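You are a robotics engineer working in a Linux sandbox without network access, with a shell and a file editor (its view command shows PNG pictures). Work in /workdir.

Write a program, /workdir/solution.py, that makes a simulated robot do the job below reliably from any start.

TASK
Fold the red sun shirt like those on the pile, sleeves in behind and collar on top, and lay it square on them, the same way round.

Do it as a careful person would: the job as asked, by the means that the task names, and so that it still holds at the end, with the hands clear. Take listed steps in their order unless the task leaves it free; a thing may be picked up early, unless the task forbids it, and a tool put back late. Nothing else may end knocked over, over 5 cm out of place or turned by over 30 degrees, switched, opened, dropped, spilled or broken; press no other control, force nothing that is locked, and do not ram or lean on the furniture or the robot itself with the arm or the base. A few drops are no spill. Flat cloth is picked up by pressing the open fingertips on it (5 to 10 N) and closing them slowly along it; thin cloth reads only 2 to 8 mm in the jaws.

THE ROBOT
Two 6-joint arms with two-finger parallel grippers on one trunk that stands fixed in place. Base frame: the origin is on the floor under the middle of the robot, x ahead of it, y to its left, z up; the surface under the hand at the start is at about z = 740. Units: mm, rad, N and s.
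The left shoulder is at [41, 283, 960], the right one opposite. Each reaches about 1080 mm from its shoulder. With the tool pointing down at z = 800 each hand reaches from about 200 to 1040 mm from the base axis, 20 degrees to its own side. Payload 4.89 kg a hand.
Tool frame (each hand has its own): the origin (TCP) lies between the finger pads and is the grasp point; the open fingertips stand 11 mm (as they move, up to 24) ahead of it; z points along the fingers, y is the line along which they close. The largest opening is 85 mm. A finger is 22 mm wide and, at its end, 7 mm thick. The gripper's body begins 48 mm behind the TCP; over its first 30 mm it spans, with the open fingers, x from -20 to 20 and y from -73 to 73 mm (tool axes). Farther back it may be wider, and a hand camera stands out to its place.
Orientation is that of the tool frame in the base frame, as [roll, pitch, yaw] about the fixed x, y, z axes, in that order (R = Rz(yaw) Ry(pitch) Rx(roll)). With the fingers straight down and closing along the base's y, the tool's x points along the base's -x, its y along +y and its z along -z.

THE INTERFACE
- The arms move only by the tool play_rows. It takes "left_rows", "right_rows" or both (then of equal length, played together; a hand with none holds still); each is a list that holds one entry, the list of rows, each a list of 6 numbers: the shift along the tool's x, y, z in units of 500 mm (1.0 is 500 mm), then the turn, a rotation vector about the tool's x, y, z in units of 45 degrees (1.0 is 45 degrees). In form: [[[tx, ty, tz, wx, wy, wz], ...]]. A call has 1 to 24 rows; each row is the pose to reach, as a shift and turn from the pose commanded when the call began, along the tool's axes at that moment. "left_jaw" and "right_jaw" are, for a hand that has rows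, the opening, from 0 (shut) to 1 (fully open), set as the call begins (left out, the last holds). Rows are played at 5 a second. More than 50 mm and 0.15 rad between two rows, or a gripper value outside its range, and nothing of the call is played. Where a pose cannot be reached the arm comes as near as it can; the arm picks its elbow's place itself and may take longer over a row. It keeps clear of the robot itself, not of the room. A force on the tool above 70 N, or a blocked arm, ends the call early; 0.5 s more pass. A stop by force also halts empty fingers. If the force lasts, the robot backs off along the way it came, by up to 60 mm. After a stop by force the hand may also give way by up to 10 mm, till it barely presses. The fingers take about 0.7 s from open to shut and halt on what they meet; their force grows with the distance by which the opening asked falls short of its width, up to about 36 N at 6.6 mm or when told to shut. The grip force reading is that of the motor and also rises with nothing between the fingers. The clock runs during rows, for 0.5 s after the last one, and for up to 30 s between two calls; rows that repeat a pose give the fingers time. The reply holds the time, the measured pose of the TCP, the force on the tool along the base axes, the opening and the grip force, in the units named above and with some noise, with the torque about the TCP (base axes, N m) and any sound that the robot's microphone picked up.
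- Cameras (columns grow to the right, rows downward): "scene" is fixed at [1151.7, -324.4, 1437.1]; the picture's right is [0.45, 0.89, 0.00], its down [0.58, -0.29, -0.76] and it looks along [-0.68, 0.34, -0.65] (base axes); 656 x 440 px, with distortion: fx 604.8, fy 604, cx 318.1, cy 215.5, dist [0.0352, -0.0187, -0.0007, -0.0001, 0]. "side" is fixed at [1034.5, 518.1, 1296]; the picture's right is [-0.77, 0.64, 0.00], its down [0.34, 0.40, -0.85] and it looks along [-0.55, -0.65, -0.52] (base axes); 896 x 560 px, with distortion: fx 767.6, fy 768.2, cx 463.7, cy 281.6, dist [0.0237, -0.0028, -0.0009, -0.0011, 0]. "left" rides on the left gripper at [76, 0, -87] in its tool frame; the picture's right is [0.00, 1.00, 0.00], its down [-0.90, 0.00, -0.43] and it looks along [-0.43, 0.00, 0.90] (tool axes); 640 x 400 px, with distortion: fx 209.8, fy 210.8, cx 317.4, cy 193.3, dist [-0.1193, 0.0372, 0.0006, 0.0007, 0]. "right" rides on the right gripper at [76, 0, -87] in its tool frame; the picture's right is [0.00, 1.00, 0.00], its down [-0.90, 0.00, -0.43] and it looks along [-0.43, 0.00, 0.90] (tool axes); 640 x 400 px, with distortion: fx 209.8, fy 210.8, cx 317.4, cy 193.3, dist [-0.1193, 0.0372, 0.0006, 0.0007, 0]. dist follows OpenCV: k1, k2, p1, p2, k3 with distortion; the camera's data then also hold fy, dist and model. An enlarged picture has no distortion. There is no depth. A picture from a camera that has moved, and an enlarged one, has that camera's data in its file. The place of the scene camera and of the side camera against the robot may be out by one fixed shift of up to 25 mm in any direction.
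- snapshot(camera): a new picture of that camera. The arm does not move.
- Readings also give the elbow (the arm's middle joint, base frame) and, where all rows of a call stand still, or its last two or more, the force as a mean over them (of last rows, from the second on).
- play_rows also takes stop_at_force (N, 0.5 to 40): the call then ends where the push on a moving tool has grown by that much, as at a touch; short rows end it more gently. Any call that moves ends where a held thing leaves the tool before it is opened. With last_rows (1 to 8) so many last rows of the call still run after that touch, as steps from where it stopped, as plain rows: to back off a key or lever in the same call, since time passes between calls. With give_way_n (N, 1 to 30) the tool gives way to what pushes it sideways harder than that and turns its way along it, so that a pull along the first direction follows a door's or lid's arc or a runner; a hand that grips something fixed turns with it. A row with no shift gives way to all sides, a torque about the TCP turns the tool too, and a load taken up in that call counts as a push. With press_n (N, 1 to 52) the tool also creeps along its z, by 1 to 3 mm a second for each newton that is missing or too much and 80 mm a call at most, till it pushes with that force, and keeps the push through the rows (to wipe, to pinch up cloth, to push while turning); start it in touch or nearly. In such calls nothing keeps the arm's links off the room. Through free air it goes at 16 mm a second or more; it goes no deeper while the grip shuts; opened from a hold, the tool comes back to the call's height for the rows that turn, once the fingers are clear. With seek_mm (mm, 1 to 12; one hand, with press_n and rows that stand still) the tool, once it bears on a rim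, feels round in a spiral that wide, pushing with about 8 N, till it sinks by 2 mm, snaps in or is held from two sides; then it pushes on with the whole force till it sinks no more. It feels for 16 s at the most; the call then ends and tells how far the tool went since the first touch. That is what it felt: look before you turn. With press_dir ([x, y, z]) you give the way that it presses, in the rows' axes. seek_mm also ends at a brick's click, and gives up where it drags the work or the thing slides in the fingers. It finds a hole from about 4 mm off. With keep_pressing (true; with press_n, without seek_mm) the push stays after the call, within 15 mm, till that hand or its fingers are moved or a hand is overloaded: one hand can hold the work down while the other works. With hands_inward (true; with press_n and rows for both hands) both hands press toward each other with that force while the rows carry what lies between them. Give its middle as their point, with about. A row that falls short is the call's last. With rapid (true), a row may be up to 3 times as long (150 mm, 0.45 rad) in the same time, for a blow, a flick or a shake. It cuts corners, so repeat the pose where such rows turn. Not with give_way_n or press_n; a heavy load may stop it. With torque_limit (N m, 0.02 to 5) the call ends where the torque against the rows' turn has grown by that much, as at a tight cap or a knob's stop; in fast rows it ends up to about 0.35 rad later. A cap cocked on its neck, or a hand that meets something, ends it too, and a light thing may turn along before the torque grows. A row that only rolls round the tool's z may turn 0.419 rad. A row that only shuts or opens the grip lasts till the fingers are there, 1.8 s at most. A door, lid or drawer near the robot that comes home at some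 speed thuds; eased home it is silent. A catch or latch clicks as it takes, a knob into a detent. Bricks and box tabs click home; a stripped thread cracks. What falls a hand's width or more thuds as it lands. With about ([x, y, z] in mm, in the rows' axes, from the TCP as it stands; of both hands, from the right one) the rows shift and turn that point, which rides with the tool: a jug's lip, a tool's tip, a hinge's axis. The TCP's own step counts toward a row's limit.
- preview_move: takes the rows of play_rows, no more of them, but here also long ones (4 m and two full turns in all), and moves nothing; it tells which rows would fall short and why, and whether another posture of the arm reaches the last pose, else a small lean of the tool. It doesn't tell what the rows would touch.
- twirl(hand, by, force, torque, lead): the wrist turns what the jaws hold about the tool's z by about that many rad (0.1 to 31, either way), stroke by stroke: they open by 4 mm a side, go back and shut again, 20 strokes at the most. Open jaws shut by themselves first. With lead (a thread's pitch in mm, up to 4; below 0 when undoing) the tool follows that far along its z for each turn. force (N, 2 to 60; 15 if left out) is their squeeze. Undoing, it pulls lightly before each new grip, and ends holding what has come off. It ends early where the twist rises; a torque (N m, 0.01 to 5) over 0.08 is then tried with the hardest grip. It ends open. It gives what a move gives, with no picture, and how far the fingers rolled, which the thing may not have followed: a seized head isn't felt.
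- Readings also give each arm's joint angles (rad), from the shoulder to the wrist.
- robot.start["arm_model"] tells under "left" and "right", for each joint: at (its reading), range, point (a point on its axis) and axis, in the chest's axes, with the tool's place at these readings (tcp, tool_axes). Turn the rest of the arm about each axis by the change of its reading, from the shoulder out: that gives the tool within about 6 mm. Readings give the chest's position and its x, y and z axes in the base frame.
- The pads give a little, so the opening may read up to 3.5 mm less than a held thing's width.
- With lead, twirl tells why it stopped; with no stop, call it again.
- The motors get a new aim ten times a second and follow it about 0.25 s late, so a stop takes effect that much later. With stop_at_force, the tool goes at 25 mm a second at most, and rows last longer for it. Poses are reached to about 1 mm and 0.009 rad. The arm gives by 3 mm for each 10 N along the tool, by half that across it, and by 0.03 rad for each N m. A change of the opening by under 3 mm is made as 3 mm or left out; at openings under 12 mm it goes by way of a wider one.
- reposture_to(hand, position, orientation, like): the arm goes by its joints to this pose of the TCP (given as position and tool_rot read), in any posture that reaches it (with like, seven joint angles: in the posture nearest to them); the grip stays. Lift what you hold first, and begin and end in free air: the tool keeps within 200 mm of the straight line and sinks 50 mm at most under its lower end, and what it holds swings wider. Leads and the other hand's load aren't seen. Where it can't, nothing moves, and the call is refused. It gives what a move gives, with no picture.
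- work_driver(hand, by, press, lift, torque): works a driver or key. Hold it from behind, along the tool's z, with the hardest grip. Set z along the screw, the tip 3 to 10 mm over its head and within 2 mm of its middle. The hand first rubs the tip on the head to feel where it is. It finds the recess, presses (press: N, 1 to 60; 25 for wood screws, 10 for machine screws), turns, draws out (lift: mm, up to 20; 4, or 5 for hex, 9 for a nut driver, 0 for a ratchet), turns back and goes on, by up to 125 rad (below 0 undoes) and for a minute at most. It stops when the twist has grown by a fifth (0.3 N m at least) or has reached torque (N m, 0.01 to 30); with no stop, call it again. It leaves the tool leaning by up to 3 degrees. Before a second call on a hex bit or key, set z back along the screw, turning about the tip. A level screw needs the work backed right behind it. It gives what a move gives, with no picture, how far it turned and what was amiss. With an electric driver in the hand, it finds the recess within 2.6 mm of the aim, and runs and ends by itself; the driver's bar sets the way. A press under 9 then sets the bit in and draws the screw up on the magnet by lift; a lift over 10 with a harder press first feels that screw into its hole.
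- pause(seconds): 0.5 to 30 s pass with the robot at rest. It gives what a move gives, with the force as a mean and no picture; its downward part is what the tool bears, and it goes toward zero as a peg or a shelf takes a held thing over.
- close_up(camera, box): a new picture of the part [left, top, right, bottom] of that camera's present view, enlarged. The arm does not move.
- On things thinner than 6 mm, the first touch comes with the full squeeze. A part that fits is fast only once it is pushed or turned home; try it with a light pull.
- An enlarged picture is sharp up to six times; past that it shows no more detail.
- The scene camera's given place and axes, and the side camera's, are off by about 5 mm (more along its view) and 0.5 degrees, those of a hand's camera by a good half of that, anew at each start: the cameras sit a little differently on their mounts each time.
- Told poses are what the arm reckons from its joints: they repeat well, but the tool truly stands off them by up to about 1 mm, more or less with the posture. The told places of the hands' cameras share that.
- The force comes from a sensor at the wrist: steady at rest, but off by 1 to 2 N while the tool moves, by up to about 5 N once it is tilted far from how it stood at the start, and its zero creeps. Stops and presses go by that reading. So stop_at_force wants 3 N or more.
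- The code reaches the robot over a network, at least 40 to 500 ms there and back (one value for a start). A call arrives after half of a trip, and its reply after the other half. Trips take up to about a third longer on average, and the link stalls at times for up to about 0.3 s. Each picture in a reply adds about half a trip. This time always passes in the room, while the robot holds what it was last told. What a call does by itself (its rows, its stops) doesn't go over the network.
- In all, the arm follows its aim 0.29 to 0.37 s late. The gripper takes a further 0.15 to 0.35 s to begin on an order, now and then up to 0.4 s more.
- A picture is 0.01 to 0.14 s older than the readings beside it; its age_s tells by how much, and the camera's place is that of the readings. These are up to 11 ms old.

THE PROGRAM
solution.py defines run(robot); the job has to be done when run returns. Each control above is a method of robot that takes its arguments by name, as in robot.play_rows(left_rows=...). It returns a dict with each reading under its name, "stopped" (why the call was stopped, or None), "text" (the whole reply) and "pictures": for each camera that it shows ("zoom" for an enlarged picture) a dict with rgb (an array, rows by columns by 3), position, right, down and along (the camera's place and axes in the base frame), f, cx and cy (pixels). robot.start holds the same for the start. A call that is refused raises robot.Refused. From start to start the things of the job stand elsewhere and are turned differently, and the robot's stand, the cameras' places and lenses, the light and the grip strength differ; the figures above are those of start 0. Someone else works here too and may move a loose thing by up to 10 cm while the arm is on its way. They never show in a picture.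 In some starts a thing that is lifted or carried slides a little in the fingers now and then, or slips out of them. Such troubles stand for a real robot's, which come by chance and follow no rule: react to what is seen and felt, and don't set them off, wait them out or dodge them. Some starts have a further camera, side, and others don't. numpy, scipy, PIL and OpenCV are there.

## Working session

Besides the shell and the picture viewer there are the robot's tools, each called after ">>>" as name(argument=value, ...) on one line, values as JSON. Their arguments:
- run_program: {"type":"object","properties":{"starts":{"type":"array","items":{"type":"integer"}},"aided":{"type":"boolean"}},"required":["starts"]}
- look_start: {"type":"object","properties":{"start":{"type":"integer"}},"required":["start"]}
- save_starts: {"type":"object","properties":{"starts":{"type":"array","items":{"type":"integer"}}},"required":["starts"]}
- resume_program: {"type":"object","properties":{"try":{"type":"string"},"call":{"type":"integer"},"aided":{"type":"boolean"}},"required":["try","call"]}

Start 0 reads:
time: 0.0
left_position: [562.3, 214.8, 1094.2]
left_tool_rot: [-3.141, 0.0, 3.142]
left_ft_force: [0.0, 0.0, 0.0]
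left_ft_torque: [0.0, 0.0, 0.0]
left_width: 85.0
left_grasp_force: 0.0
left_joint angles: [0.138, 0.086, 0.0, 1.606, 1.693, 1.571, 0.14]
left_elbow: [95.0, 407.9, 1383.1]
right_position: [694.6, -275.7, 1024.9]
right_tool_rot: [3.141, 0.0, -3.14]
right_ft_force: [0.0, 0.0, 0.0]
right_ft_torque: [0.0, 0.0, 0.0]
right_width: 85.0
right_grasp_force: 0.2
right_joint angles: [0.016, 0.374, 0.0, 1.426, 1.799, 1.571, 0.016]
right_elbow: [215.0, -410.0, 1355.8]
chest position: [0.3, -0.0, 960.2]
chest axes: [[1.0, 0.0, 0.0], [0.0, 1.0, 0.0], [0.0, 0.0, 1.0]]
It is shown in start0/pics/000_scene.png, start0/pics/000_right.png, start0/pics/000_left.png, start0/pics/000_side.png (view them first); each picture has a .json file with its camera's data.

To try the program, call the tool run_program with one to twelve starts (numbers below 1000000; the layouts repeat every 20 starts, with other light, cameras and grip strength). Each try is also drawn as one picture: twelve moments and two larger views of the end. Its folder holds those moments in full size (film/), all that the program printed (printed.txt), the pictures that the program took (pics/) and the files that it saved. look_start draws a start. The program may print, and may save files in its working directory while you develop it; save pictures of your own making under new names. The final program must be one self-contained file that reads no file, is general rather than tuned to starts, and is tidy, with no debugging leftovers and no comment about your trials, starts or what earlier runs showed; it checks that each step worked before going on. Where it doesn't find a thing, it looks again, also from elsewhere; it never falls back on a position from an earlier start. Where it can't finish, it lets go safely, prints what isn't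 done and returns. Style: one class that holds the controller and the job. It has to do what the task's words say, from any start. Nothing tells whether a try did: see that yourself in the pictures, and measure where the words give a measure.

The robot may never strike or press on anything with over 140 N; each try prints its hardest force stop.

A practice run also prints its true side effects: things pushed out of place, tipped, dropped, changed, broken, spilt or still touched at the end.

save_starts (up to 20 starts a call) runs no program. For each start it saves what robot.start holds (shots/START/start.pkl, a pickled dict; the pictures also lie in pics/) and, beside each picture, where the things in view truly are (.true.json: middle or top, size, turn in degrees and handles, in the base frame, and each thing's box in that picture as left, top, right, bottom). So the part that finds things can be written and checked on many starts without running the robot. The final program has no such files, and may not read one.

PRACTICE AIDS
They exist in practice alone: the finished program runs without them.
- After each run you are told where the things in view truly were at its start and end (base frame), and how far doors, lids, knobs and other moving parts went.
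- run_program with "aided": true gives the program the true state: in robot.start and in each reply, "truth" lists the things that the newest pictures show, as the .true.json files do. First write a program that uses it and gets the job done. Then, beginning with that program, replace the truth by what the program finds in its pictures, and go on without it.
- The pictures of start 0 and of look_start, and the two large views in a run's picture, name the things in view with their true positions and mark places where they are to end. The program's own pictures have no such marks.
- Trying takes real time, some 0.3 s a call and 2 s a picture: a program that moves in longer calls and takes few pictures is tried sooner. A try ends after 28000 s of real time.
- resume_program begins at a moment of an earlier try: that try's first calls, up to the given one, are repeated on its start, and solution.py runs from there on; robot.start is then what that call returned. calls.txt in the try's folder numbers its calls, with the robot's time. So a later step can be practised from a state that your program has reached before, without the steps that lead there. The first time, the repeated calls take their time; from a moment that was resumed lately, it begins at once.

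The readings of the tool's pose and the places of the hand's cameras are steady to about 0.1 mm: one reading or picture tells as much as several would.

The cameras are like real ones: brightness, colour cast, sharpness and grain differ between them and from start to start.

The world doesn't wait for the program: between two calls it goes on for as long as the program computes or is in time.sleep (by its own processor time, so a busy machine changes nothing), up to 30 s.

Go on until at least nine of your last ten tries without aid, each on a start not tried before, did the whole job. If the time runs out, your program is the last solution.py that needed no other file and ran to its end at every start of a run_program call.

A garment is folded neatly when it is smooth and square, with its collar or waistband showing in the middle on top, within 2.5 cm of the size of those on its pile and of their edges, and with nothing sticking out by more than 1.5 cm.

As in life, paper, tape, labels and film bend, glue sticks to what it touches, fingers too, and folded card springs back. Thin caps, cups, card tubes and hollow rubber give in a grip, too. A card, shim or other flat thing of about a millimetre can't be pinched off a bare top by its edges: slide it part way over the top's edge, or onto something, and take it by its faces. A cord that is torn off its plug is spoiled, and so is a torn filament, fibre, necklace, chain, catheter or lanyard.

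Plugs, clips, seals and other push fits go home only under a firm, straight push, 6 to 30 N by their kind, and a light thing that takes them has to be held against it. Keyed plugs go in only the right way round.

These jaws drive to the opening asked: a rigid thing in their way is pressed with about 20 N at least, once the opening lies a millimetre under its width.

```bash
cd /workdir; ls -laR . | head -50; cat start0/pics/*.json; nproc; free -g; python3 -V; pip list 2>/dev/null
```

```text
.:
total 16
drwxr-xr-x  4 agent agent 4096 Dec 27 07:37 .
drwxr-xr-x 22 root  root  4096 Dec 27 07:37 ..
drwxr-xr-x  2 agent agent 4096 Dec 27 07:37 pics
drwxr-xr-x  3 agent agent 4096 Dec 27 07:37 start0

./pics:
total 8
drwxr-xr-x 2 agent agent 4096 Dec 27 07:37 .
drwxr-xr-x 4 agent agent 4096 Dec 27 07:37 ..

./start0:
total 12
drwxr-xr-x 3 agent agent 4096 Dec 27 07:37 .
drwxr-xr-x 4 agent agent 4096 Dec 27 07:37 ..
drwxr-xr-x 2 agent agent 4096 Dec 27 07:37 pics

./start0/pics:
total 1648
drwxr-xr-x 2 agent agent   4096 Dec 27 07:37 .
drwxr-xr-x 3 agent agent   4096 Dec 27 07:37 ..
-rw-r--r-- 1 agent agent    270 Jan  1  1970 000_left.json
-rw-r--r-- 1 agent agent 263044 Jan  1  1970 000_left.png
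-rw-r--r-- 1 agent agent    272 Jan  1  1970 000_right.json
-rw-r--r-- 1 agent agent 273846 Jan  1  1970 000_right.png
-rw-r--r-- 1 agent agent    277 Jan  1  1970 000_scene.json
-rw-r--r-- 1 agent agent 390281 Jan  1  1970 000_scene.png
-rw-r--r-- 1 agent agent    277 Jan  1  1970 000_side.json
-rw-r--r-- 1 agent agent 725174 Jan  1  1970 000_side.png
{"position": [485.8, 213.9, 1181.0], "right": [-0.0006, 1.0, -0.0002], "down": [0.9029, 0.0006, 0.4299], "along": [0.4299, -0.0, -0.9029], "f": 209.8, "cx": 317.4, "cy": 193.3, "fy": 210.8, "dist": [-0.1193, 0.0372, 0.0006, 0.0007, 0], "model": "radial", "age_s": 0.055}{"position": [619.0, -275.6, 1111.9], "right": [-0.0007, 1.0, 0.0005], "down": [0.9026, 0.0005, 0.4306], "along": [0.4306, 0.0008, -0.9026], "f": 209.8, "cx": 317.4, "cy": 193.3, "fy": 210.8, "dist": [-0.1193, 0.0372, 0.0006, 0.0007, 0], "model": "radial", "age_s": 0.025}{"position": [1151.7, -324.4, 1437.1], "right": [0.4493, 0.8934, 0.0], "down": [0.5767, -0.2901, -0.7637], "along": [-0.6823, 0.3432, -0.6455], "f": 604.8, "cx": 318.1, "cy": 215.5, "fy": 604.0, "dist": [0.0352, -0.0187, -0.0007, -0.0001, 0], "model": "radial", "age_s": 0.028}{"position": [1034.5, 518.1, 1296.0], "right": [-0.7666, 0.6421, 0.0], "down": [0.3365, 0.4018, -0.8517], "along": [-0.5469, -0.6529, -0.5241], "f": 767.6, "cx": 463.7, "cy": 281.6, "fy": 768.2, "dist": [0.0237, -0.0028, -0.0009, -0.0011, 0], "model": "radial", "age_s": 0.042}2
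               total        used        free      shared  buff/cache   available
Mem:               3           0           3           0           0           3
Swap:              0           0           0
Python 3.13.15
```

View /workdir/start0/pics/000_scene.png

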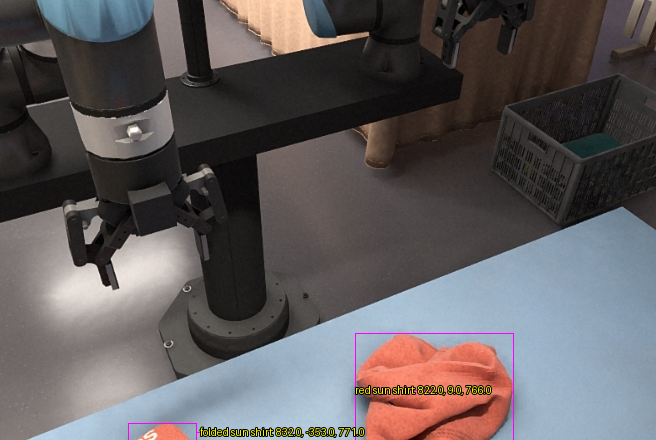

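View /workdir/start0/pics/000_side.png

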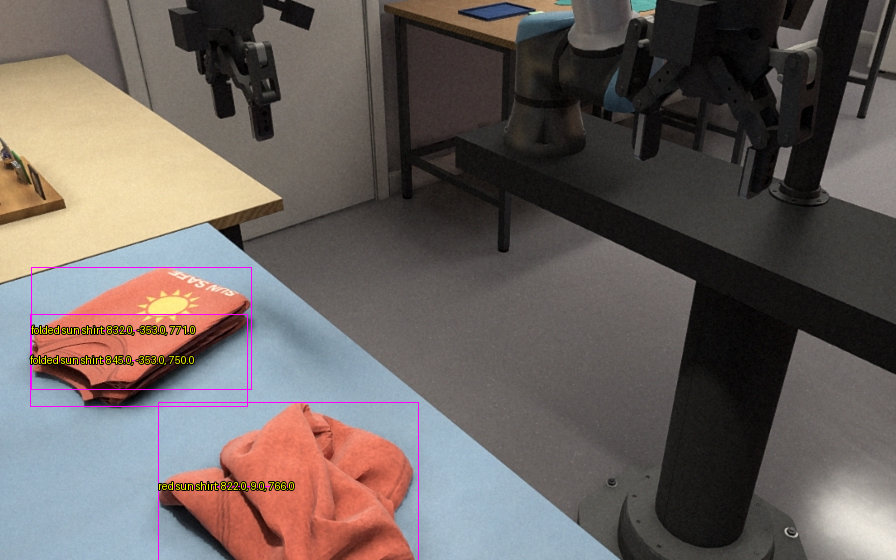

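View /workdir/start0/pics/000_left.png

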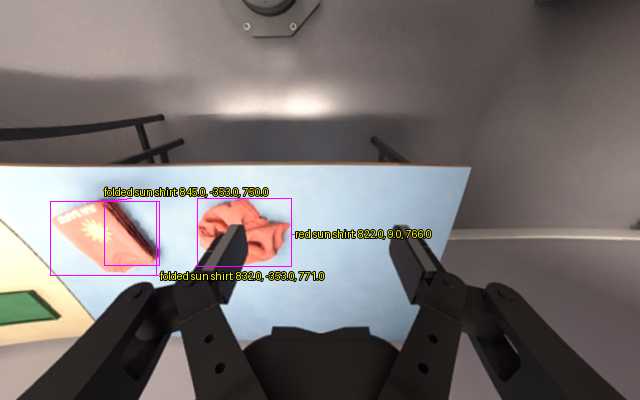

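View /workdir/start0/pics/000_right.png

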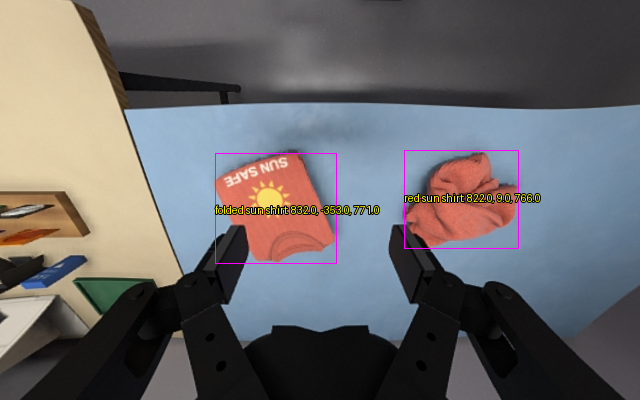

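>>> save_starts(starts=[0,1,2,3,4,5,6,7,8,9,10,11,12,13,14,15,16,17,18,19])

```text
shots/0: start.pkl, pics/000_scene.true.json, pics/000_right.true.json, pics/000_left.true.json, pics/000_side.true.json
shots/1: start.pkl, pics/000_scene.true.json, pics/000_right.true.json, pics/000_left.true.json, pics/000_side.true.json
shots/2: start.pkl, pics/000_scene.true.json, pics/000_right.true.json, pics/000_left.true.json, pics/000_side.true.json
shots/3: start.pkl, pics/000_scene.true.json, pics/000_right.true.json, pics/000_left.true.json, pics/000_side.true.json
shots/4: start.pkl, pics/000_scene.true.json, pics/000_right.true.json, pics/000_left.true.json, pics/000_side.true.json
shots/5: start.pkl, pics/000_scene.true.json, pics/000_right.true.json, pics/000_left.true.json, pics/000_side.true.json
shots/6: start.pkl, pics/000_scene.true.json, pics/000_right.true.json, pics/000_left.true.json, pics/000_side.true.json
shots/7: start.pkl, pics/000_scene.true.json, pics/000_right.true.json, pics/000_left.true.json, pics/000_side.true.json
shots/8: start.pkl, pics/000_scene.true.json, pics/000_right.true.json, pics/000_left.true.json, pics/000_side.true.json
shots/9: start.pkl, pics/000_scene.true.json, pics/000_right.true.json, pics/000_left.true.json, pics/000_side.true.json
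shots/10: start.pkl, pics/000_scene.true.json, pics/000_right.true.json, pics/000_left.true.json, pics/000_side.true.json
shots/11: start.pkl, pics/000_scene.true.json, pics/000_right.true.json, pics/000_left.true.json, pics/000_side.true.json
shots/12: start.pkl, pics/000_scene.true.json, pics/000_right.true.json, pics/000_left.true.json, pics/000_side.true.json
shots/13: start.pkl, pics/000_scene.true.json, pics/000_right.true.json, pics/000_left.true.json, pics/000_side.true.json
shots/14: start.pkl, pics/000_scene.true.json, pics/000_right.true.json, pics/000_left.true.json, pics/000_side.true.json
shots/15: start.pkl, pics/000_scene.true.json, pics/000_right.true.json, pics/000_left.true.json, pics/000_side.true.json
shots/16: start.pkl, pics/000_scene.true.json, pics/000_right.true.json, pics/000_left.true.json, pics/000_side.true.json
shots/17: start.pkl, pics/000_scene.true.json, pics/000_right.true.json, pics/000_left.true.json, pics/000_side.true.json
shots/18: start.pkl, pics/000_scene.true.json, pics/000_right.true.json, pics/000_left.true.json, pics/000_side.true.json
shots/19: start.pkl, pics/000_scene.true.json, pics/000_right.true.json, pics/000_left.true.json, pics/000_side.true.json
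```

```bash
cd /workdir; ls shots/0 shots/0/pics; cat shots/0/pics/000_right.true.json; echo; python3 -c "
import pickle, json
s=pickle.load(open('shots/0/start.pkl','rb'))
for k,v in s.items():
    if k=='pictures':
        for c,p in v.items(): print(c,{a:(b if a!='rgb' else b.shape) for a,b in p.items()})
    else: print(k,v)
import numpy, scipy, cv2, PIL
print(numpy.__version__, scipy.__version__, cv2.__version__, PIL.__version__)
"; python3 -c "import matplotlib" ; python3 -c "import torch"; python3 -c "import mujoco"; python3 -c "import numba"; which gcc g++ cc clang; lscpu | head -30; df -h /workdir
```

```text
shots/0:
pics
start.pkl

shots/0/pics:
000_left.json
000_left.png
000_left.true.json
000_right.json
000_right.png
000_right.true.json
000_scene.json
000_scene.png
000_scene.true.json
000_side.json
000_side.png
000_side.true.json
{"time_s": 0.0, "things": [{"name": "red sun shirt", "centre": [822.0, 9.0, 766.0], "corners": [[856.0, 119.0, 748.0], [711.0, 44.0, 745.0], [760.0, -70.0, 771.0], [921.0, -82.0, 748.0]], "top_z": 813.0, "own_corners": [[840.0, 1.0, 741.0], [806.0, 60.0, 741.0], [784.0, 96.0, 745.0], [888.0, -64.0, 741.0]], "lies_open": 0.24, "neck": [822.0, 124.0, 741.0], "box": [404, 150, 518, 248]}, {"name": "folded sun shirt", "centre": [832.0, -353.0, 771.0], "size": [189.0, 229.0, 21.0], "yaw": -72.0, "tilt": 0, "foot_top_z": [761.0, 782.0], "box": [215, 153, 336, 263]}, {"name": "folded sun shirt", "centre": [845.0, -353.0, 750.0], "size": [189.0, 229.0, 21.0], "yaw": -74.0, "tilt": 0, "foot_top_z": [738.0, 762.0]}]}
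stopped None
text time: 0.0
left_position: [562.3, 214.8, 1094.2]
left_tool_rot: [-3.141, 0.0, 3.142]
left_ft_force: [0.0, 0.0, 0.0]
left_ft_torque: [0.0, 0.0, 0.0]
left_width: 85.0
left_grasp_force: 0.0
left_joint angles: [0.138, 0.086, 0.0, 1.606, 1.693, 1.571, 0.14]
left_elbow: [95.0, 407.9, 1383.1]
right_position: [694.6, -275.7, 1024.9]
right_tool_rot: [3.141, 0.0, -3.14]
right_ft_force: [0.0, 0.0, 0.0]
right_ft_torque: [0.0, 0.0, 0.0]
right_width: 85.0
right_grasp_force: 0.2
right_joint angles: [0.016, 0.374, 0.0, 1.426, 1.799, 1.571, 0.016]
right_elbow: [215.0, -410.0, 1355.8]
chest position: [0.3, -0.0, 960.2]
chest axes: [[1.0, 0.0, 0.0], [0.0, 1.0, 0.0], [0.0, 0.0, 1.0]]
time 0.0
left_position [562.3, 214.8, 1094.2]
left_tool_rot [-3.141, 0.0, 3.142]
left_ft_force [0.0, 0.0, 0.0]
left_ft_torque [0.0, 0.0, 0.0]
left_width 85.0
left_grasp_force 0.0
left_joint angles [0.138, 0.086, 0.0, 1.606, 1.693, 1.571, 0.14]
left_elbow [95.0, 407.9, 1383.1]
right_position [694.6, -275.7, 1024.9]
right_tool_rot [3.141, 0.0, -3.14]
right_ft_force [0.0, 0.0, 0.0]
right_ft_torque [0.0, 0.0, 0.0]
right_width 85.0
right_grasp_force 0.2
right_joint angles [0.016, 0.374, 0.0, 1.426, 1.799, 1.571, 0.016]
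right_elbow [215.0, -410.0, 1355.8]
chest position [0.3, -0.0, 960.2]
chest axes [[1.0, 0.0, 0.0], [0.0, 1.0, 0.0], [0.0, 0.0, 1.0]]
scene {'position': array([1151.7, -324.4, 1437.1]), 'right': array([0.4493, 0.8934, 0.    ]), 'down': array([ 0.5767, -0.2901, -0.7637]), 'along': array([-0.6823,  0.3432, -0.6455]), 'f': 604.8, 'cx': 318.1, 'cy': 215.5, 'fy': 604.0, 'dist': array([ 0.0352, -0.0187, -0.0007, -0.0001,  0.    ]), 'model': 'radial', 'age_s': 0.028, 'rgb': (440, 656, 3)}
right {'position': array([ 619. , -275.6, 1111.9]), 'right': array([-7.e-04,  1.e+00,  5.e-04]), 'down': array([9.026e-01, 5.000e-04, 4.306e-01]), 'along': array([ 4.306e-01,  8.000e-04, -9.026e-01]), 'f': 209.8, 'cx': 317.4, 'cy': 193.3, 'fy': 210.8, 'dist': array([-0.1193,  0.0372,  0.0006,  0.0007,  0.    ]), 'model': 'radial', 'age_s': 0.025, 'rgb': (400, 640, 3)}
left {'position': array([ 485.8,  213.9, 1181. ]), 'right': array([-6.e-04,  1.e+00, -2.e-04]), 'down': array([9.029e-01, 6.000e-04, 4.299e-01]), 'along': array([ 0.4299, -0.    , -0.9029]), 'f': 209.8, 'cx': 317.4, 'cy': 193.3, 'fy': 210.8, 'dist': array([-0.1193,  0.0372,  0.0006,  0.0007,  0.    ]), 'model': 'radial', 'age_s': 0.055, 'rgb': (400, 640, 3)}
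side {'position': array([1034.5,  518.1, 1296. ]), 'right': array([-0.7666,  0.6421,  0.    ]), 'down': array([ 0.3365,  0.4018, -0.8517]), 'along': array([-0.5469, -0.6529, -0.5241]), 'f': 767.6, 'cx': 463.7, 'cy': 281.6, 'fy': 768.2, 'dist': array([ 0.0237, -0.0028, -0.0009, -0.0011,  0.    ]), 'model': 'radial', 'age_s': 0.042, 'rgb': (560, 896, 3)}
arm_model {'left': {'at': [0.13823, 0.08639, 0.0, 1.6057, 1.69227, 1.57027, 0.13893], 'range': [[-2.96706, 2.96706], [-1.65806, 1.95477], [0.0, 0.0], [0.03491, 2.86234], [-1.15192, 4.76475], [-2.96706, 2.96706], [-3.05433, 3.05433]], 'point': [[60.0, 420.0, 0.0], [41.0, 283.3, 0.0], [41.0, 283.3, 0.0], [95.3, 408.0, 423.4], [480.8, 354.4, 376.0], [463.3, 228.6, 376.0], [562.3, 214.8, 276.1]], 'axis': [[0.0, 0.0, -1.0], [0.1378, 0.9905, 0.0], [0.0, 0.0, 0.0], [0.1378, 0.9905, 0.0], [-0.1378, -0.9905, 0.0], [0.9905, -0.1378, 0.0003], [-0.0003, 0.0005, 1.0]], 'slides': [False, False, False, False, False, False, False], 'tcp': [562.4, 214.7, 134.0], 'tool_axes': [[-1.0, -0.0007, -0.0003], [-0.0007, 1.0, -0.0005], [0.0003, -0.0005, -1.0]]}, 'right': {'at': [0.01623, 0.37298, 0.0, 1.42646, 1.80013, 1.57097, 0.01518], 'range': [[-2.96706, 2.96706], [-1.65806, 1.95477], [0.0, 0.0], [0.03491, 2.86234], [-1.15192, 4.76475], [-2.96706, 2.96706], [-3.05433, 3.05433]], 'point': [[60.0, -420.0, 0.0], [57.8, -282.0, 0.0], [57.8, -282.0, 0.0], [214.7, -410.5, 395.8], [596.5, -404.3, 307.0], [594.4, -277.3, 307.0], [694.5, -275.7, 207.0]], 'axis': [[0.0, 0.0, 1.0], [-0.0162, 0.9999, 0.0], [0.0, 0.0, 0.0], [-0.0162, 0.9999, 0.0], [0.0162, -0.9999, 0.0], [-0.9999, -0.0162, -0.0007], [0.0007, -0.0001, -1.0]], 'slides': [False, False, False, False, False, False, False], 'tcp': [694.6, -275.7, 65.0], 'tool_axes': [[-1.0, -0.0009, -0.0007], [-0.0009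, 1.0, -0.0001], [0.0007, -0.0001, -1.0]]}}
2.3.5 1.16.1 4.12.0 12.3.0
Filesystem      Size  Used Avail Use% Mounted on
/dev/vda        252G  1.5G   80G   2% /Traceback (most recent call last):
  File "<string>", line 1, in <module>
    import matplotlib
ModuleNotFoundError: No module named 'matplotlib'
Traceback (most recent call last):
  File "<string>", line 1, in <module>
    import torch
ModuleNotFoundError: No module named 'torch'
Traceback (most recent call last):
  File "<string>", line 1, in <module>
    import numba
ModuleNotFoundError: No module named 'numba'
which: no gcc in (/usr/local/sbin:/usr/local/bin:/usr/sbin:/usr/bin:/sbin:/bin)
which: no g++ in (/usr/local/sbin:/usr/local/bin:/usr/sbin:/usr/bin:/sbin:/bin)
which: no cc in (/usr/local/sbin:/usr/local/bin:/usr/sbin:/usr/bin:/sbin:/bin)
which: no clang in (/usr/local/sbin:/usr/local/bin:/usr/sbin:/usr/bin:/sbin:/bin)
bash: lscpu: command not found
```

```bash
cd /workdir; mkdir -p dev; python3 -c "
import pickle, json, numpy as np, cv2,glob
for cam in ['scene','right','left','side']:
    ims=[]
    for i in range(20):
        s=pickle.load(open(f'shots/{i}/start.pkl','rb'))
        if cam in s['pictures']:
            im=cv2.resize(s['pictures'][cam]['rgb'],(480,300),interpolation=cv2.INTER_AREA)[...,::-1].copy()
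        else: im=np.zeros((300,480,3),np.uint8)
        cv2.putText(im,str(i),(5,25),0,0.8,(0,255,0),2)
        ims.append(im)
    cv2.imwrite(f'dev/all_{cam}.png',np.vstack([np.hstack(ims[r*4:r*4+4]) for r in range(5)]))
for i in range(20):
    s=pickle.load(open(f'shots/{i}/start.pkl','rb'))
    print(i,s['left_position'],s['right_position'],s['chest position'],s['pictures']['scene']['position'], s['pictures']['side']['position'])
    seen={}
    for f in glob.glob(f'shots/{i}/pics/*.true.json'):
        d=json.load(open(f))
        d=d if isinstance(d,list) else d.get('things',d)
        for t in d:
            t=dict(t); t.pop('box',None)
            seen[str(t)]=t
    for t in seen: print('   ',t)
"
```

```text
0 [562.3, 214.8, 1094.2] [694.6, -275.7, 1024.9] [0.3, -0.0, 960.2] [1151.7 -324.4 1437.1] [1034.5  518.1 1296. ]
    {'name': 'red sun shirt', 'centre': [822.0, 9.0, 766.0], 'corners': [[856.0, 119.0, 748.0], [711.0, 44.0, 745.0], [760.0, -70.0, 771.0], [921.0, -82.0, 748.0]], 'top_z': 813.0, 'own_corners': [[840.0, 1.0, 741.0], [806.0, 60.0, 741.0], [784.0, 96.0, 745.0], [888.0, -64.0, 741.0]], 'lies_open': 0.24, 'neck': [822.0, 124.0, 741.0]}
    {'name': 'folded sun shirt', 'centre': [832.0, -353.0, 771.0], 'size': [189.0, 229.0, 21.0], 'yaw': -72.0, 'tilt': 0, 'foot_top_z': [761.0, 782.0]}
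    {'name': 'folded sun shirt', 'centre': [845.0, -353.0, 750.0], 'size': [189.0, 229.0, 21.0], 'yaw': -74.0, 'tilt': 0, 'foot_top_z': [738.0, 762.0]}
1 [653.7, 359.5, 1082.3] [587.7, -229.5, 1050.3] [-0.1, -0.2, 960.0] [1088.4 -305.1 1465.5] [ 879.   560.9 1477.2]
    {'name': 'red sun shirt', 'centre': [822.0, 9.0, 766.0], 'corners': [[856.0, 119.0, 748.0], [711.0, 44.0, 745.0], [760.0, -70.0, 771.0], [921.0, -82.0, 748.0]], 'top_z': 813.0, 'own_corners': [[840.0, 1.0, 741.0], [806.0, 60.0, 741.0], [784.0, 96.0, 745.0], [888.0, -64.0, 741.0]], 'lies_open': 0.24, 'neck': [822.0, 124.0, 741.0]}
    {'name': 'folded sun shirt', 'centre': [831.0, -305.0, 771.0], 'size': [189.0, 229.0, 21.0], 'yaw': -92.0, 'tilt': 0, 'foot_top_z': [761.0, 782.0]}
    {'name': 'folded sun shirt', 'centre': [842.0, -315.0, 750.0], 'size': [189.0, 229.0, 21.0], 'yaw': -94.0, 'tilt': 0, 'foot_top_z': [738.0, 762.0]}
2 [581.6, 269.0, 1070.0] [507.9, -236.4, 1057.3] [0.0, 0.1, 959.9] [1097.6   77.3 1537.7] [ 826.3  638.5 1821.2]
    {'name': 'red sun shirt', 'centre': [822.0, 9.0, 766.0], 'corners': [[856.0, 119.0, 748.0], [711.0, 44.0, 745.0], [760.0, -70.0, 771.0], [921.0, -82.0, 748.0]], 'top_z': 813.0, 'own_corners': [[840.0, 1.0, 741.0], [806.0, 60.0, 741.0], [784.0, 96.0, 745.0], [888.0, -64.0, 741.0]], 'lies_open': 0.24, 'neck': [822.0, 124.0, 741.0]}
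3 [490.4, 270.8, 1079.9] [636.7, -326.2, 1031.4] [-0.0, -0.1, 960.1] [ 947.8 -623.1 1369.8] [1091.6  474.1 1367.6]
    {'name': 'red sun shirt', 'centre': [822.0, 9.0, 766.0], 'corners': [[856.0, 119.0, 748.0], [711.0, 44.0, 745.0], [760.0, -70.0, 771.0], [921.0, -82.0, 748.0]], 'top_z': 813.0, 'own_corners': [[840.0, 1.0, 741.0], [806.0, 60.0, 741.0], [784.0, 96.0, 745.0], [888.0, -64.0, 741.0]], 'lies_open': 0.24, 'neck': [822.0, 124.0, 741.0]}
    {'name': 'folded sun shirt', 'centre': [871.0, -261.0, 771.0], 'size': [189.0, 229.0, 21.0], 'yaw': -84.0, 'tilt': 0, 'foot_top_z': [761.0, 782.0]}
    {'name': 'folded sun shirt', 'centre': [885.0, -264.0, 750.0], 'size': [189.0, 229.0, 21.0], 'yaw': -87.0, 'tilt': 0, 'foot_top_z': [738.0, 762.0]}
4 [512.7, 227.4, 1087.3] [609.6, -242.1, 1005.4] [-0.1, -0.0, 960.1] [1180.4 -353.2 1341.4] [1124.4  302.1 1429.5]
    {'name': 'red sun shirt', 'centre': [822.0, 9.0, 766.0], 'corners': [[856.0, 119.0, 748.0], [711.0, 44.0, 745.0], [760.0, -70.0, 771.0], [921.0, -82.0, 748.0]], 'top_z': 813.0, 'own_corners': [[840.0, 1.0, 741.0], [806.0, 60.0, 741.0], [784.0, 96.0, 745.0], [888.0, -64.0, 741.0]], 'lies_open': 0.24, 'neck': [822.0, 124.0, 741.0]}
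    {'name': 'folded sun shirt', 'centre': [816.0, -356.0, 771.0], 'size': [189.0, 229.0, 21.0], 'yaw': -72.0, 'tilt': 0, 'foot_top_z': [761.0, 782.0]}
    {'name': 'folded sun shirt', 'centre': [829.0, -356.0, 750.0], 'size': [189.0, 229.0, 21.0], 'yaw': -74.0, 'tilt': 0, 'foot_top_z': [738.0, 762.0]}
5 [530.3, 294.6, 1004.0] [626.3, -243.0, 1038.2] [0.0, 0.0, 960.2] [ 788.1 -510.4 1427.2] [1127.5  337.1 1426. ]
    {'name': 'red sun shirt', 'centre': [822.0, 9.0, 766.0], 'corners': [[856.0, 119.0, 748.0], [711.0, 44.0, 745.0], [760.0, -70.0, 771.0], [921.0, -82.0, 748.0]], 'top_z': 813.0, 'own_corners': [[840.0, 1.0, 741.0], [806.0, 60.0, 741.0], [784.0, 96.0, 745.0], [888.0, -64.0, 741.0]], 'lies_open': 0.24, 'neck': [822.0, 124.0, 741.0]}
    {'name': 'folded sun shirt', 'centre': [857.0, -288.0, 771.0], 'size': [189.0, 229.0, 21.0], 'yaw': -102.0, 'tilt': 0, 'foot_top_z': [761.0, 782.0]}
    {'name': 'folded sun shirt', 'centre': [865.0, -301.0, 750.0], 'size': [189.0, 229.0, 21.0], 'yaw': -105.0, 'tilt': 0, 'foot_top_z': [738.0, 762.0]}
6 [601.9, 320.0, 1060.2] [659.6, -218.2, 1046.0] [0.3, -0.0, 959.9] [1101.1  298.1 1494.8] [ 938.1 -356.6 1495.5]
    {'name': 'red sun shirt', 'centre': [822.0, 9.0, 766.0], 'corners': [[856.0, 119.0, 748.0], [711.0, 44.0, 745.0], [760.0, -70.0, 771.0], [921.0, -82.0, 748.0]], 'top_z': 813.0, 'own_corners': [[840.0, 1.0, 741.0], [806.0, 60.0, 741.0], [784.0, 96.0, 745.0], [888.0, -64.0, 741.0]], 'lies_open': 0.24, 'neck': [822.0, 124.0, 741.0]}
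    {'name': 'folded sun shirt', 'centre': [859.0, -299.0, 771.0], 'size': [189.0, 229.0, 21.0], 'yaw': -83.0, 'tilt': 0, 'foot_top_z': [761.0, 782.0]}
    {'name': 'folded sun shirt', 'centre': [873.0, -301.0, 750.0], 'size': [189.0, 229.0, 21.0], 'yaw': -86.0, 'tilt': 0, 'foot_top_z': [738.0, 762.0]}
7 [584.1, 296.2, 1039.4] [560.3, -294.7, 1061.2] [0.0, -0.1, 959.9] [ 832.9 -610.9 1380.2] [1197.3  370.9 1379.3]
    {'name': 'red sun shirt', 'centre': [822.0, 9.0, 766.0], 'corners': [[856.0, 119.0, 748.0], [711.0, 44.0, 745.0], [760.0, -70.0, 771.0], [921.0, -82.0, 748.0]], 'top_z': 813.0, 'own_corners': [[840.0, 1.0, 741.0], [806.0, 60.0, 741.0], [784.0, 96.0, 745.0], [888.0, -64.0, 741.0]], 'lies_open': 0.24, 'neck': [822.0, 124.0, 741.0]}
    {'name': 'folded sun shirt', 'centre': [822.0, -335.0, 771.0], 'size': [189.0, 229.0, 21.0], 'yaw': -102.0, 'tilt': 0, 'foot_top_z': [761.0, 782.0]}
    {'name': 'folded sun shirt', 'centre': [830.0, -348.0, 750.0], 'size': [189.0, 229.0, 21.0], 'yaw': -105.0, 'tilt': 0, 'foot_top_z': [738.0, 762.0]}
8 [519.9, 209.9, 1035.2] [611.1, -208.9, 1067.1] [-0.0, -0.1, 959.9] [1113.7  122.3 1462.5] [1095.7  748.2 1535.3]
    {'name': 'red sun shirt', 'centre': [822.0, 9.0, 766.0], 'corners': [[856.0, 119.0, 748.0], [711.0, 44.0, 745.0], [760.0, -70.0, 771.0], [921.0, -82.0, 748.0]], 'top_z': 813.0, 'own_corners': [[840.0, 1.0, 741.0], [806.0, 60.0, 741.0], [784.0, 96.0, 745.0], [888.0, -64.0, 741.0]], 'lies_open': 0.24, 'neck': [822.0, 124.0, 741.0]}
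    {'name': 'folded sun shirt', 'centre': [810.0, -255.0, 771.0], 'size': [189.0, 229.0, 21.0], 'yaw': -63.0, 'tilt': 0, 'foot_top_z': [761.0, 782.0]}
    {'name': 'folded sun shirt', 'centre': [823.0, -261.0, 750.0], 'size': [189.0, 229.0, 21.0], 'yaw': -65.0, 'tilt': 0, 'foot_top_z': [738.0, 762.0]}
9 [517.2, 216.4, 1027.4] [595.3, -277.3, 1102.4] [-0.0, 0.2, 960.1] [1035.3 -512.7 1340.5] [ 969.7  495.5 1340.6]
    {'name': 'red sun shirt', 'centre': [822.0, 9.0, 766.0], 'corners': [[856.0, 119.0, 748.0], [711.0, 44.0, 745.0], [760.0, -70.0, 771.0], [921.0, -82.0, 748.0]], 'top_z': 813.0, 'own_corners': [[840.0, 1.0, 741.0], [806.0, 60.0, 741.0], [784.0, 96.0, 745.0], [888.0, -64.0, 741.0]], 'lies_open': 0.24, 'neck': [822.0, 124.0, 741.0]}
    {'name': 'folded sun shirt', 'centre': [842.0, -252.0, 771.0], 'size': [189.0, 229.0, 21.0], 'yaw': -75.0, 'tilt': 0, 'foot_top_z': [761.0, 782.0]}
    {'name': 'folded sun shirt', 'centre': [855.0, -251.0, 750.0], 'size': [189.0, 229.0, 21.0], 'yaw': -78.0, 'tilt': 0, 'foot_top_z': [738.0, 762.0]}
10 [518.3, 215.2, 1083.0] [567.1, -267.6, 1011.4] [0.2, 0.1, 959.9] [ 976.1  435.  1431. ] [1164.3 -127.8 1480.2]
    {'name': 'red sun shirt', 'centre': [822.0, 9.0, 766.0], 'corners': [[856.0, 119.0, 748.0], [711.0, 44.0, 745.0], [760.0, -70.0, 771.0], [921.0, -82.0, 748.0]], 'top_z': 813.0, 'own_corners': [[840.0, 1.0, 741.0], [806.0, 60.0, 741.0], [784.0, 96.0, 745.0], [888.0, -64.0, 741.0]], 'lies_open': 0.24, 'neck': [822.0, 124.0, 741.0]}
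    {'name': 'folded sun shirt', 'centre': [907.0, -271.0, 771.0], 'size': [189.0, 229.0, 21.0], 'yaw': -97.0, 'tilt': 0, 'foot_top_z': [761.0, 782.0]}
    {'name': 'folded sun shirt', 'centre': [916.0, -287.0, 750.0], 'size': [189.0, 229.0, 21.0], 'yaw': -100.0, 'tilt': 0, 'foot_top_z': [738.0, 762.0]}
11 [577.6, 315.7, 1034.7] [594.7, -252.7, 1093.7] [-0.1, 0.1, 960.0] [ 922.2  611.2 1374.4] [1140.1 -405.7 1372.8]
    {'name': 'red sun shirt', 'centre': [822.0, 9.0, 766.0], 'corners': [[856.0, 119.0, 748.0], [711.0, 44.0, 745.0], [760.0, -70.0, 771.0], [921.0, -82.0, 748.0]], 'top_z': 813.0, 'own_corners': [[840.0, 1.0, 741.0], [806.0, 60.0, 741.0], [784.0, 96.0, 745.0], [888.0, -64.0, 741.0]], 'lies_open': 0.24, 'neck': [822.0, 124.0, 741.0]}
    {'name': 'folded sun shirt', 'centre': [846.0, -310.0, 771.0], 'size': [189.0, 229.0, 21.0], 'yaw': -64.0, 'tilt': 0, 'foot_top_z': [761.0, 782.0]}
    {'name': 'folded sun shirt', 'centre': [859.0, -315.0, 750.0], 'size': [189.0, 229.0, 21.0], 'yaw': -67.0, 'tilt': 0, 'foot_top_z': [738.0, 762.0]}
12 [657.4, 231.1, 1009.2] [597.9, -192.8, 1078.3] [0.1, 0.0, 959.9] [ 974.6 -281.3 1497.8] [1006.3  315.  1483.2]
    {'name': 'red sun shirt', 'centre': [822.0, 9.0, 766.0], 'corners': [[856.0, 119.0, 748.0], [711.0, 44.0, 745.0], [760.0, -70.0, 771.0], [921.0, -82.0, 748.0]], 'top_z': 813.0, 'own_corners': [[840.0, 1.0, 741.0], [806.0, 60.0, 741.0], [784.0, 96.0, 745.0], [888.0, -64.0, 741.0]], 'lies_open': 0.24, 'neck': [822.0, 124.0, 741.0]}
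    {'name': 'folded sun shirt', 'centre': [856.0, -261.0, 771.0], 'size': [189.0, 229.0, 21.0], 'yaw': -115.0, 'tilt': 0, 'foot_top_z': [761.0, 782.0]}
    {'name': 'folded sun shirt', 'centre': [860.0, -268.0, 750.0], 'size': [189.0, 229.0, 21.0], 'yaw': -117.0, 'tilt': 0, 'foot_top_z': [738.0, 762.0]}
13 [573.1, 276.8, 1093.6] [529.5, -184.3, 1098.7] [-0.0, -0.0, 960.0] [ 885.4  488.4 1490.8] [1116.7 -168.3 1489.1]
    {'name': 'red sun shirt', 'centre': [822.0, 9.0, 766.0], 'corners': [[856.0, 119.0, 748.0], [711.0, 44.0, 745.0], [760.0, -70.0, 771.0], [921.0, -82.0, 748.0]], 'top_z': 813.0, 'own_corners': [[840.0, 1.0, 741.0], [806.0, 60.0, 741.0], [784.0, 96.0, 745.0], [888.0, -64.0, 741.0]], 'lies_open': 0.24, 'neck': [822.0, 124.0, 741.0]}
14 [648.3, 292.4, 1031.4] [664.8, -327.9, 1101.7] [-0.1, 0.1, 960.0] [ 983.6  508.  1427.4] [ 881.2 -670.6 1308.6]
    {'name': 'red sun shirt', 'centre': [822.0, 9.0, 766.0], 'corners': [[856.0, 119.0, 748.0], [711.0, 44.0, 745.0], [760.0, -70.0, 771.0], [921.0, -82.0, 748.0]], 'top_z': 813.0, 'own_corners': [[840.0, 1.0, 741.0], [806.0, 60.0, 741.0], [784.0, 96.0, 745.0], [888.0, -64.0, 741.0]], 'lies_open': 0.24, 'neck': [822.0, 124.0, 741.0]}
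    {'name': 'folded sun shirt', 'centre': [804.0, -246.0, 771.0], 'size': [189.0, 229.0, 21.0], 'yaw': -78.0, 'tilt': 0, 'foot_top_z': [761.0, 782.0]}
    {'name': 'folded sun shirt', 'centre': [818.0, -245.0, 750.0], 'size': [189.0, 229.0, 21.0], 'yaw': -80.0, 'tilt': 0, 'foot_top_z': [738.0, 762.0]}
15 [587.1, 241.5, 1044.7] [651.1, -339.8, 998.3] [0.0, -0.1, 960.0] [1058.5 -379.2 1505.3] [ 841.9  374.5 1539.5]
    {'name': 'red sun shirt', 'centre': [822.0, 9.0, 766.0], 'corners': [[856.0, 119.0, 748.0], [711.0, 44.0, 745.0], [760.0, -70.0, 771.0], [921.0, -82.0, 748.0]], 'top_z': 813.0, 'own_corners': [[840.0, 1.0, 741.0], [806.0, 60.0, 741.0], [784.0, 96.0, 745.0], [888.0, -64.0, 741.0]], 'lies_open': 0.24, 'neck': [822.0, 124.0, 741.0]}
    {'name': 'folded sun shirt', 'centre': [874.0, -269.0, 771.0], 'size': [189.0, 229.0, 21.0], 'yaw': -86.0, 'tilt': 0, 'foot_top_z': [761.0, 782.0]}
    {'name': 'folded sun shirt', 'centre': [887.0, -274.0, 750.0], 'size': [189.0, 229.0, 21.0], 'yaw': -89.0, 'tilt': 0, 'foot_top_z': [738.0, 762.0]}
16 [681.0, 355.5, 1037.6] [545.2, -272.0, 995.3] [-0.1, 0.2, 959.7] [1054.6 -404.6 1443.6] [1161.7  195.6 1521.1]
    {'name': 'red sun shirt', 'centre': [822.0, 9.0, 766.0], 'corners': [[856.0, 119.0, 748.0], [711.0, 44.0, 745.0], [760.0, -70.0, 771.0], [921.0, -82.0, 748.0]], 'top_z': 813.0, 'own_corners': [[840.0, 1.0, 741.0], [806.0, 60.0, 741.0], [784.0, 96.0, 745.0], [888.0, -64.0, 741.0]], 'lies_open': 0.24, 'neck': [822.0, 124.0, 741.0]}
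    {'name': 'folded sun shirt', 'centre': [926.0, -302.0, 771.0], 'size': [189.0, 229.0, 21.0], 'yaw': -107.0, 'tilt': 0, 'foot_top_z': [761.0, 782.0]}
17 [635.3, 286.2, 1003.6] [509.9, -232.9, 1093.2] [0.0, 0.0, 960.0] [1138.  -278.4 1451.4] [1123.9  350.  1452.9]
    {'name': 'red sun shirt', 'centre': [822.0, 9.0, 766.0], 'corners': [[856.0, 119.0, 748.0], [711.0, 44.0, 745.0], [760.0, -70.0, 771.0], [921.0, -82.0, 748.0]], 'top_z': 813.0, 'own_corners': [[840.0, 1.0, 741.0], [806.0, 60.0, 741.0], [784.0, 96.0, 745.0], [888.0, -64.0, 741.0]], 'lies_open': 0.24, 'neck': [822.0, 124.0, 741.0]}
18 [608.8, 320.4, 1103.3] [646.3, -258.3, 1049.2] [0.0, 0.1, 960.0] [ 943.3 -533.8 1391.5] [ 915.3  608.1 1391.2]
    {'name': 'red sun shirt', 'centre': [822.0, 9.0, 766.0], 'corners': [[856.0, 119.0, 748.0], [711.0, 44.0, 745.0], [760.0, -70.0, 771.0], [921.0, -82.0, 748.0]], 'top_z': 813.0, 'own_corners': [[840.0, 1.0, 741.0], [806.0, 60.0, 741.0], [784.0, 96.0, 745.0], [888.0, -64.0, 741.0]], 'lies_open': 0.24, 'neck': [822.0, 124.0, 741.0]}
    {'name': 'folded sun shirt', 'centre': [839.0, -335.0, 771.0], 'size': [189.0, 229.0, 21.0], 'yaw': -108.0, 'tilt': 0, 'foot_top_z': [761.0, 782.0]}
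    {'name': 'folded sun shirt', 'centre': [846.0, -344.0, 750.0], 'size': [189.0, 229.0, 21.0], 'yaw': -111.0, 'tilt': 0, 'foot_top_z': [738.0, 762.0]}
19 [608.7, 211.6, 1087.9] [608.3, -229.8, 1027.6] [-0.1, 0.0, 960.0] [1157.4   27.8 1466.1] [1009.1 -627.6 1730. ]
    {'name': 'red sun shirt', 'centre': [822.0, 9.0, 766.0], 'corners': [[856.0, 119.0, 748.0], [711.0, 44.0, 745.0], [760.0, -70.0, 771.0], [921.0, -82.0, 748.0]], 'top_z': 813.0, 'own_corners': [[840.0, 1.0, 741.0], [806.0, 60.0, 741.0], [784.0, 96.0, 745.0], [888.0, -64.0, 741.0]], 'lies_open': 0.24, 'neck': [822.0, 124.0, 741.0]}
    {'name': 'folded sun shirt', 'centre': [893.0, -248.0, 771.0], 'size': [189.0, 229.0, 21.0], 'yaw': -122.0, 'tilt': 0, 'foot_top_z': [761.0, 782.0]}
    {'name': 'folded sun shirt', 'centre': [896.0, -256.0, 750.0], 'size': [189.0, 229.0, 21.0], 'yaw': -124.0, 'tilt': 0, 'foot_top_z': [738.0, 762.0]}
```

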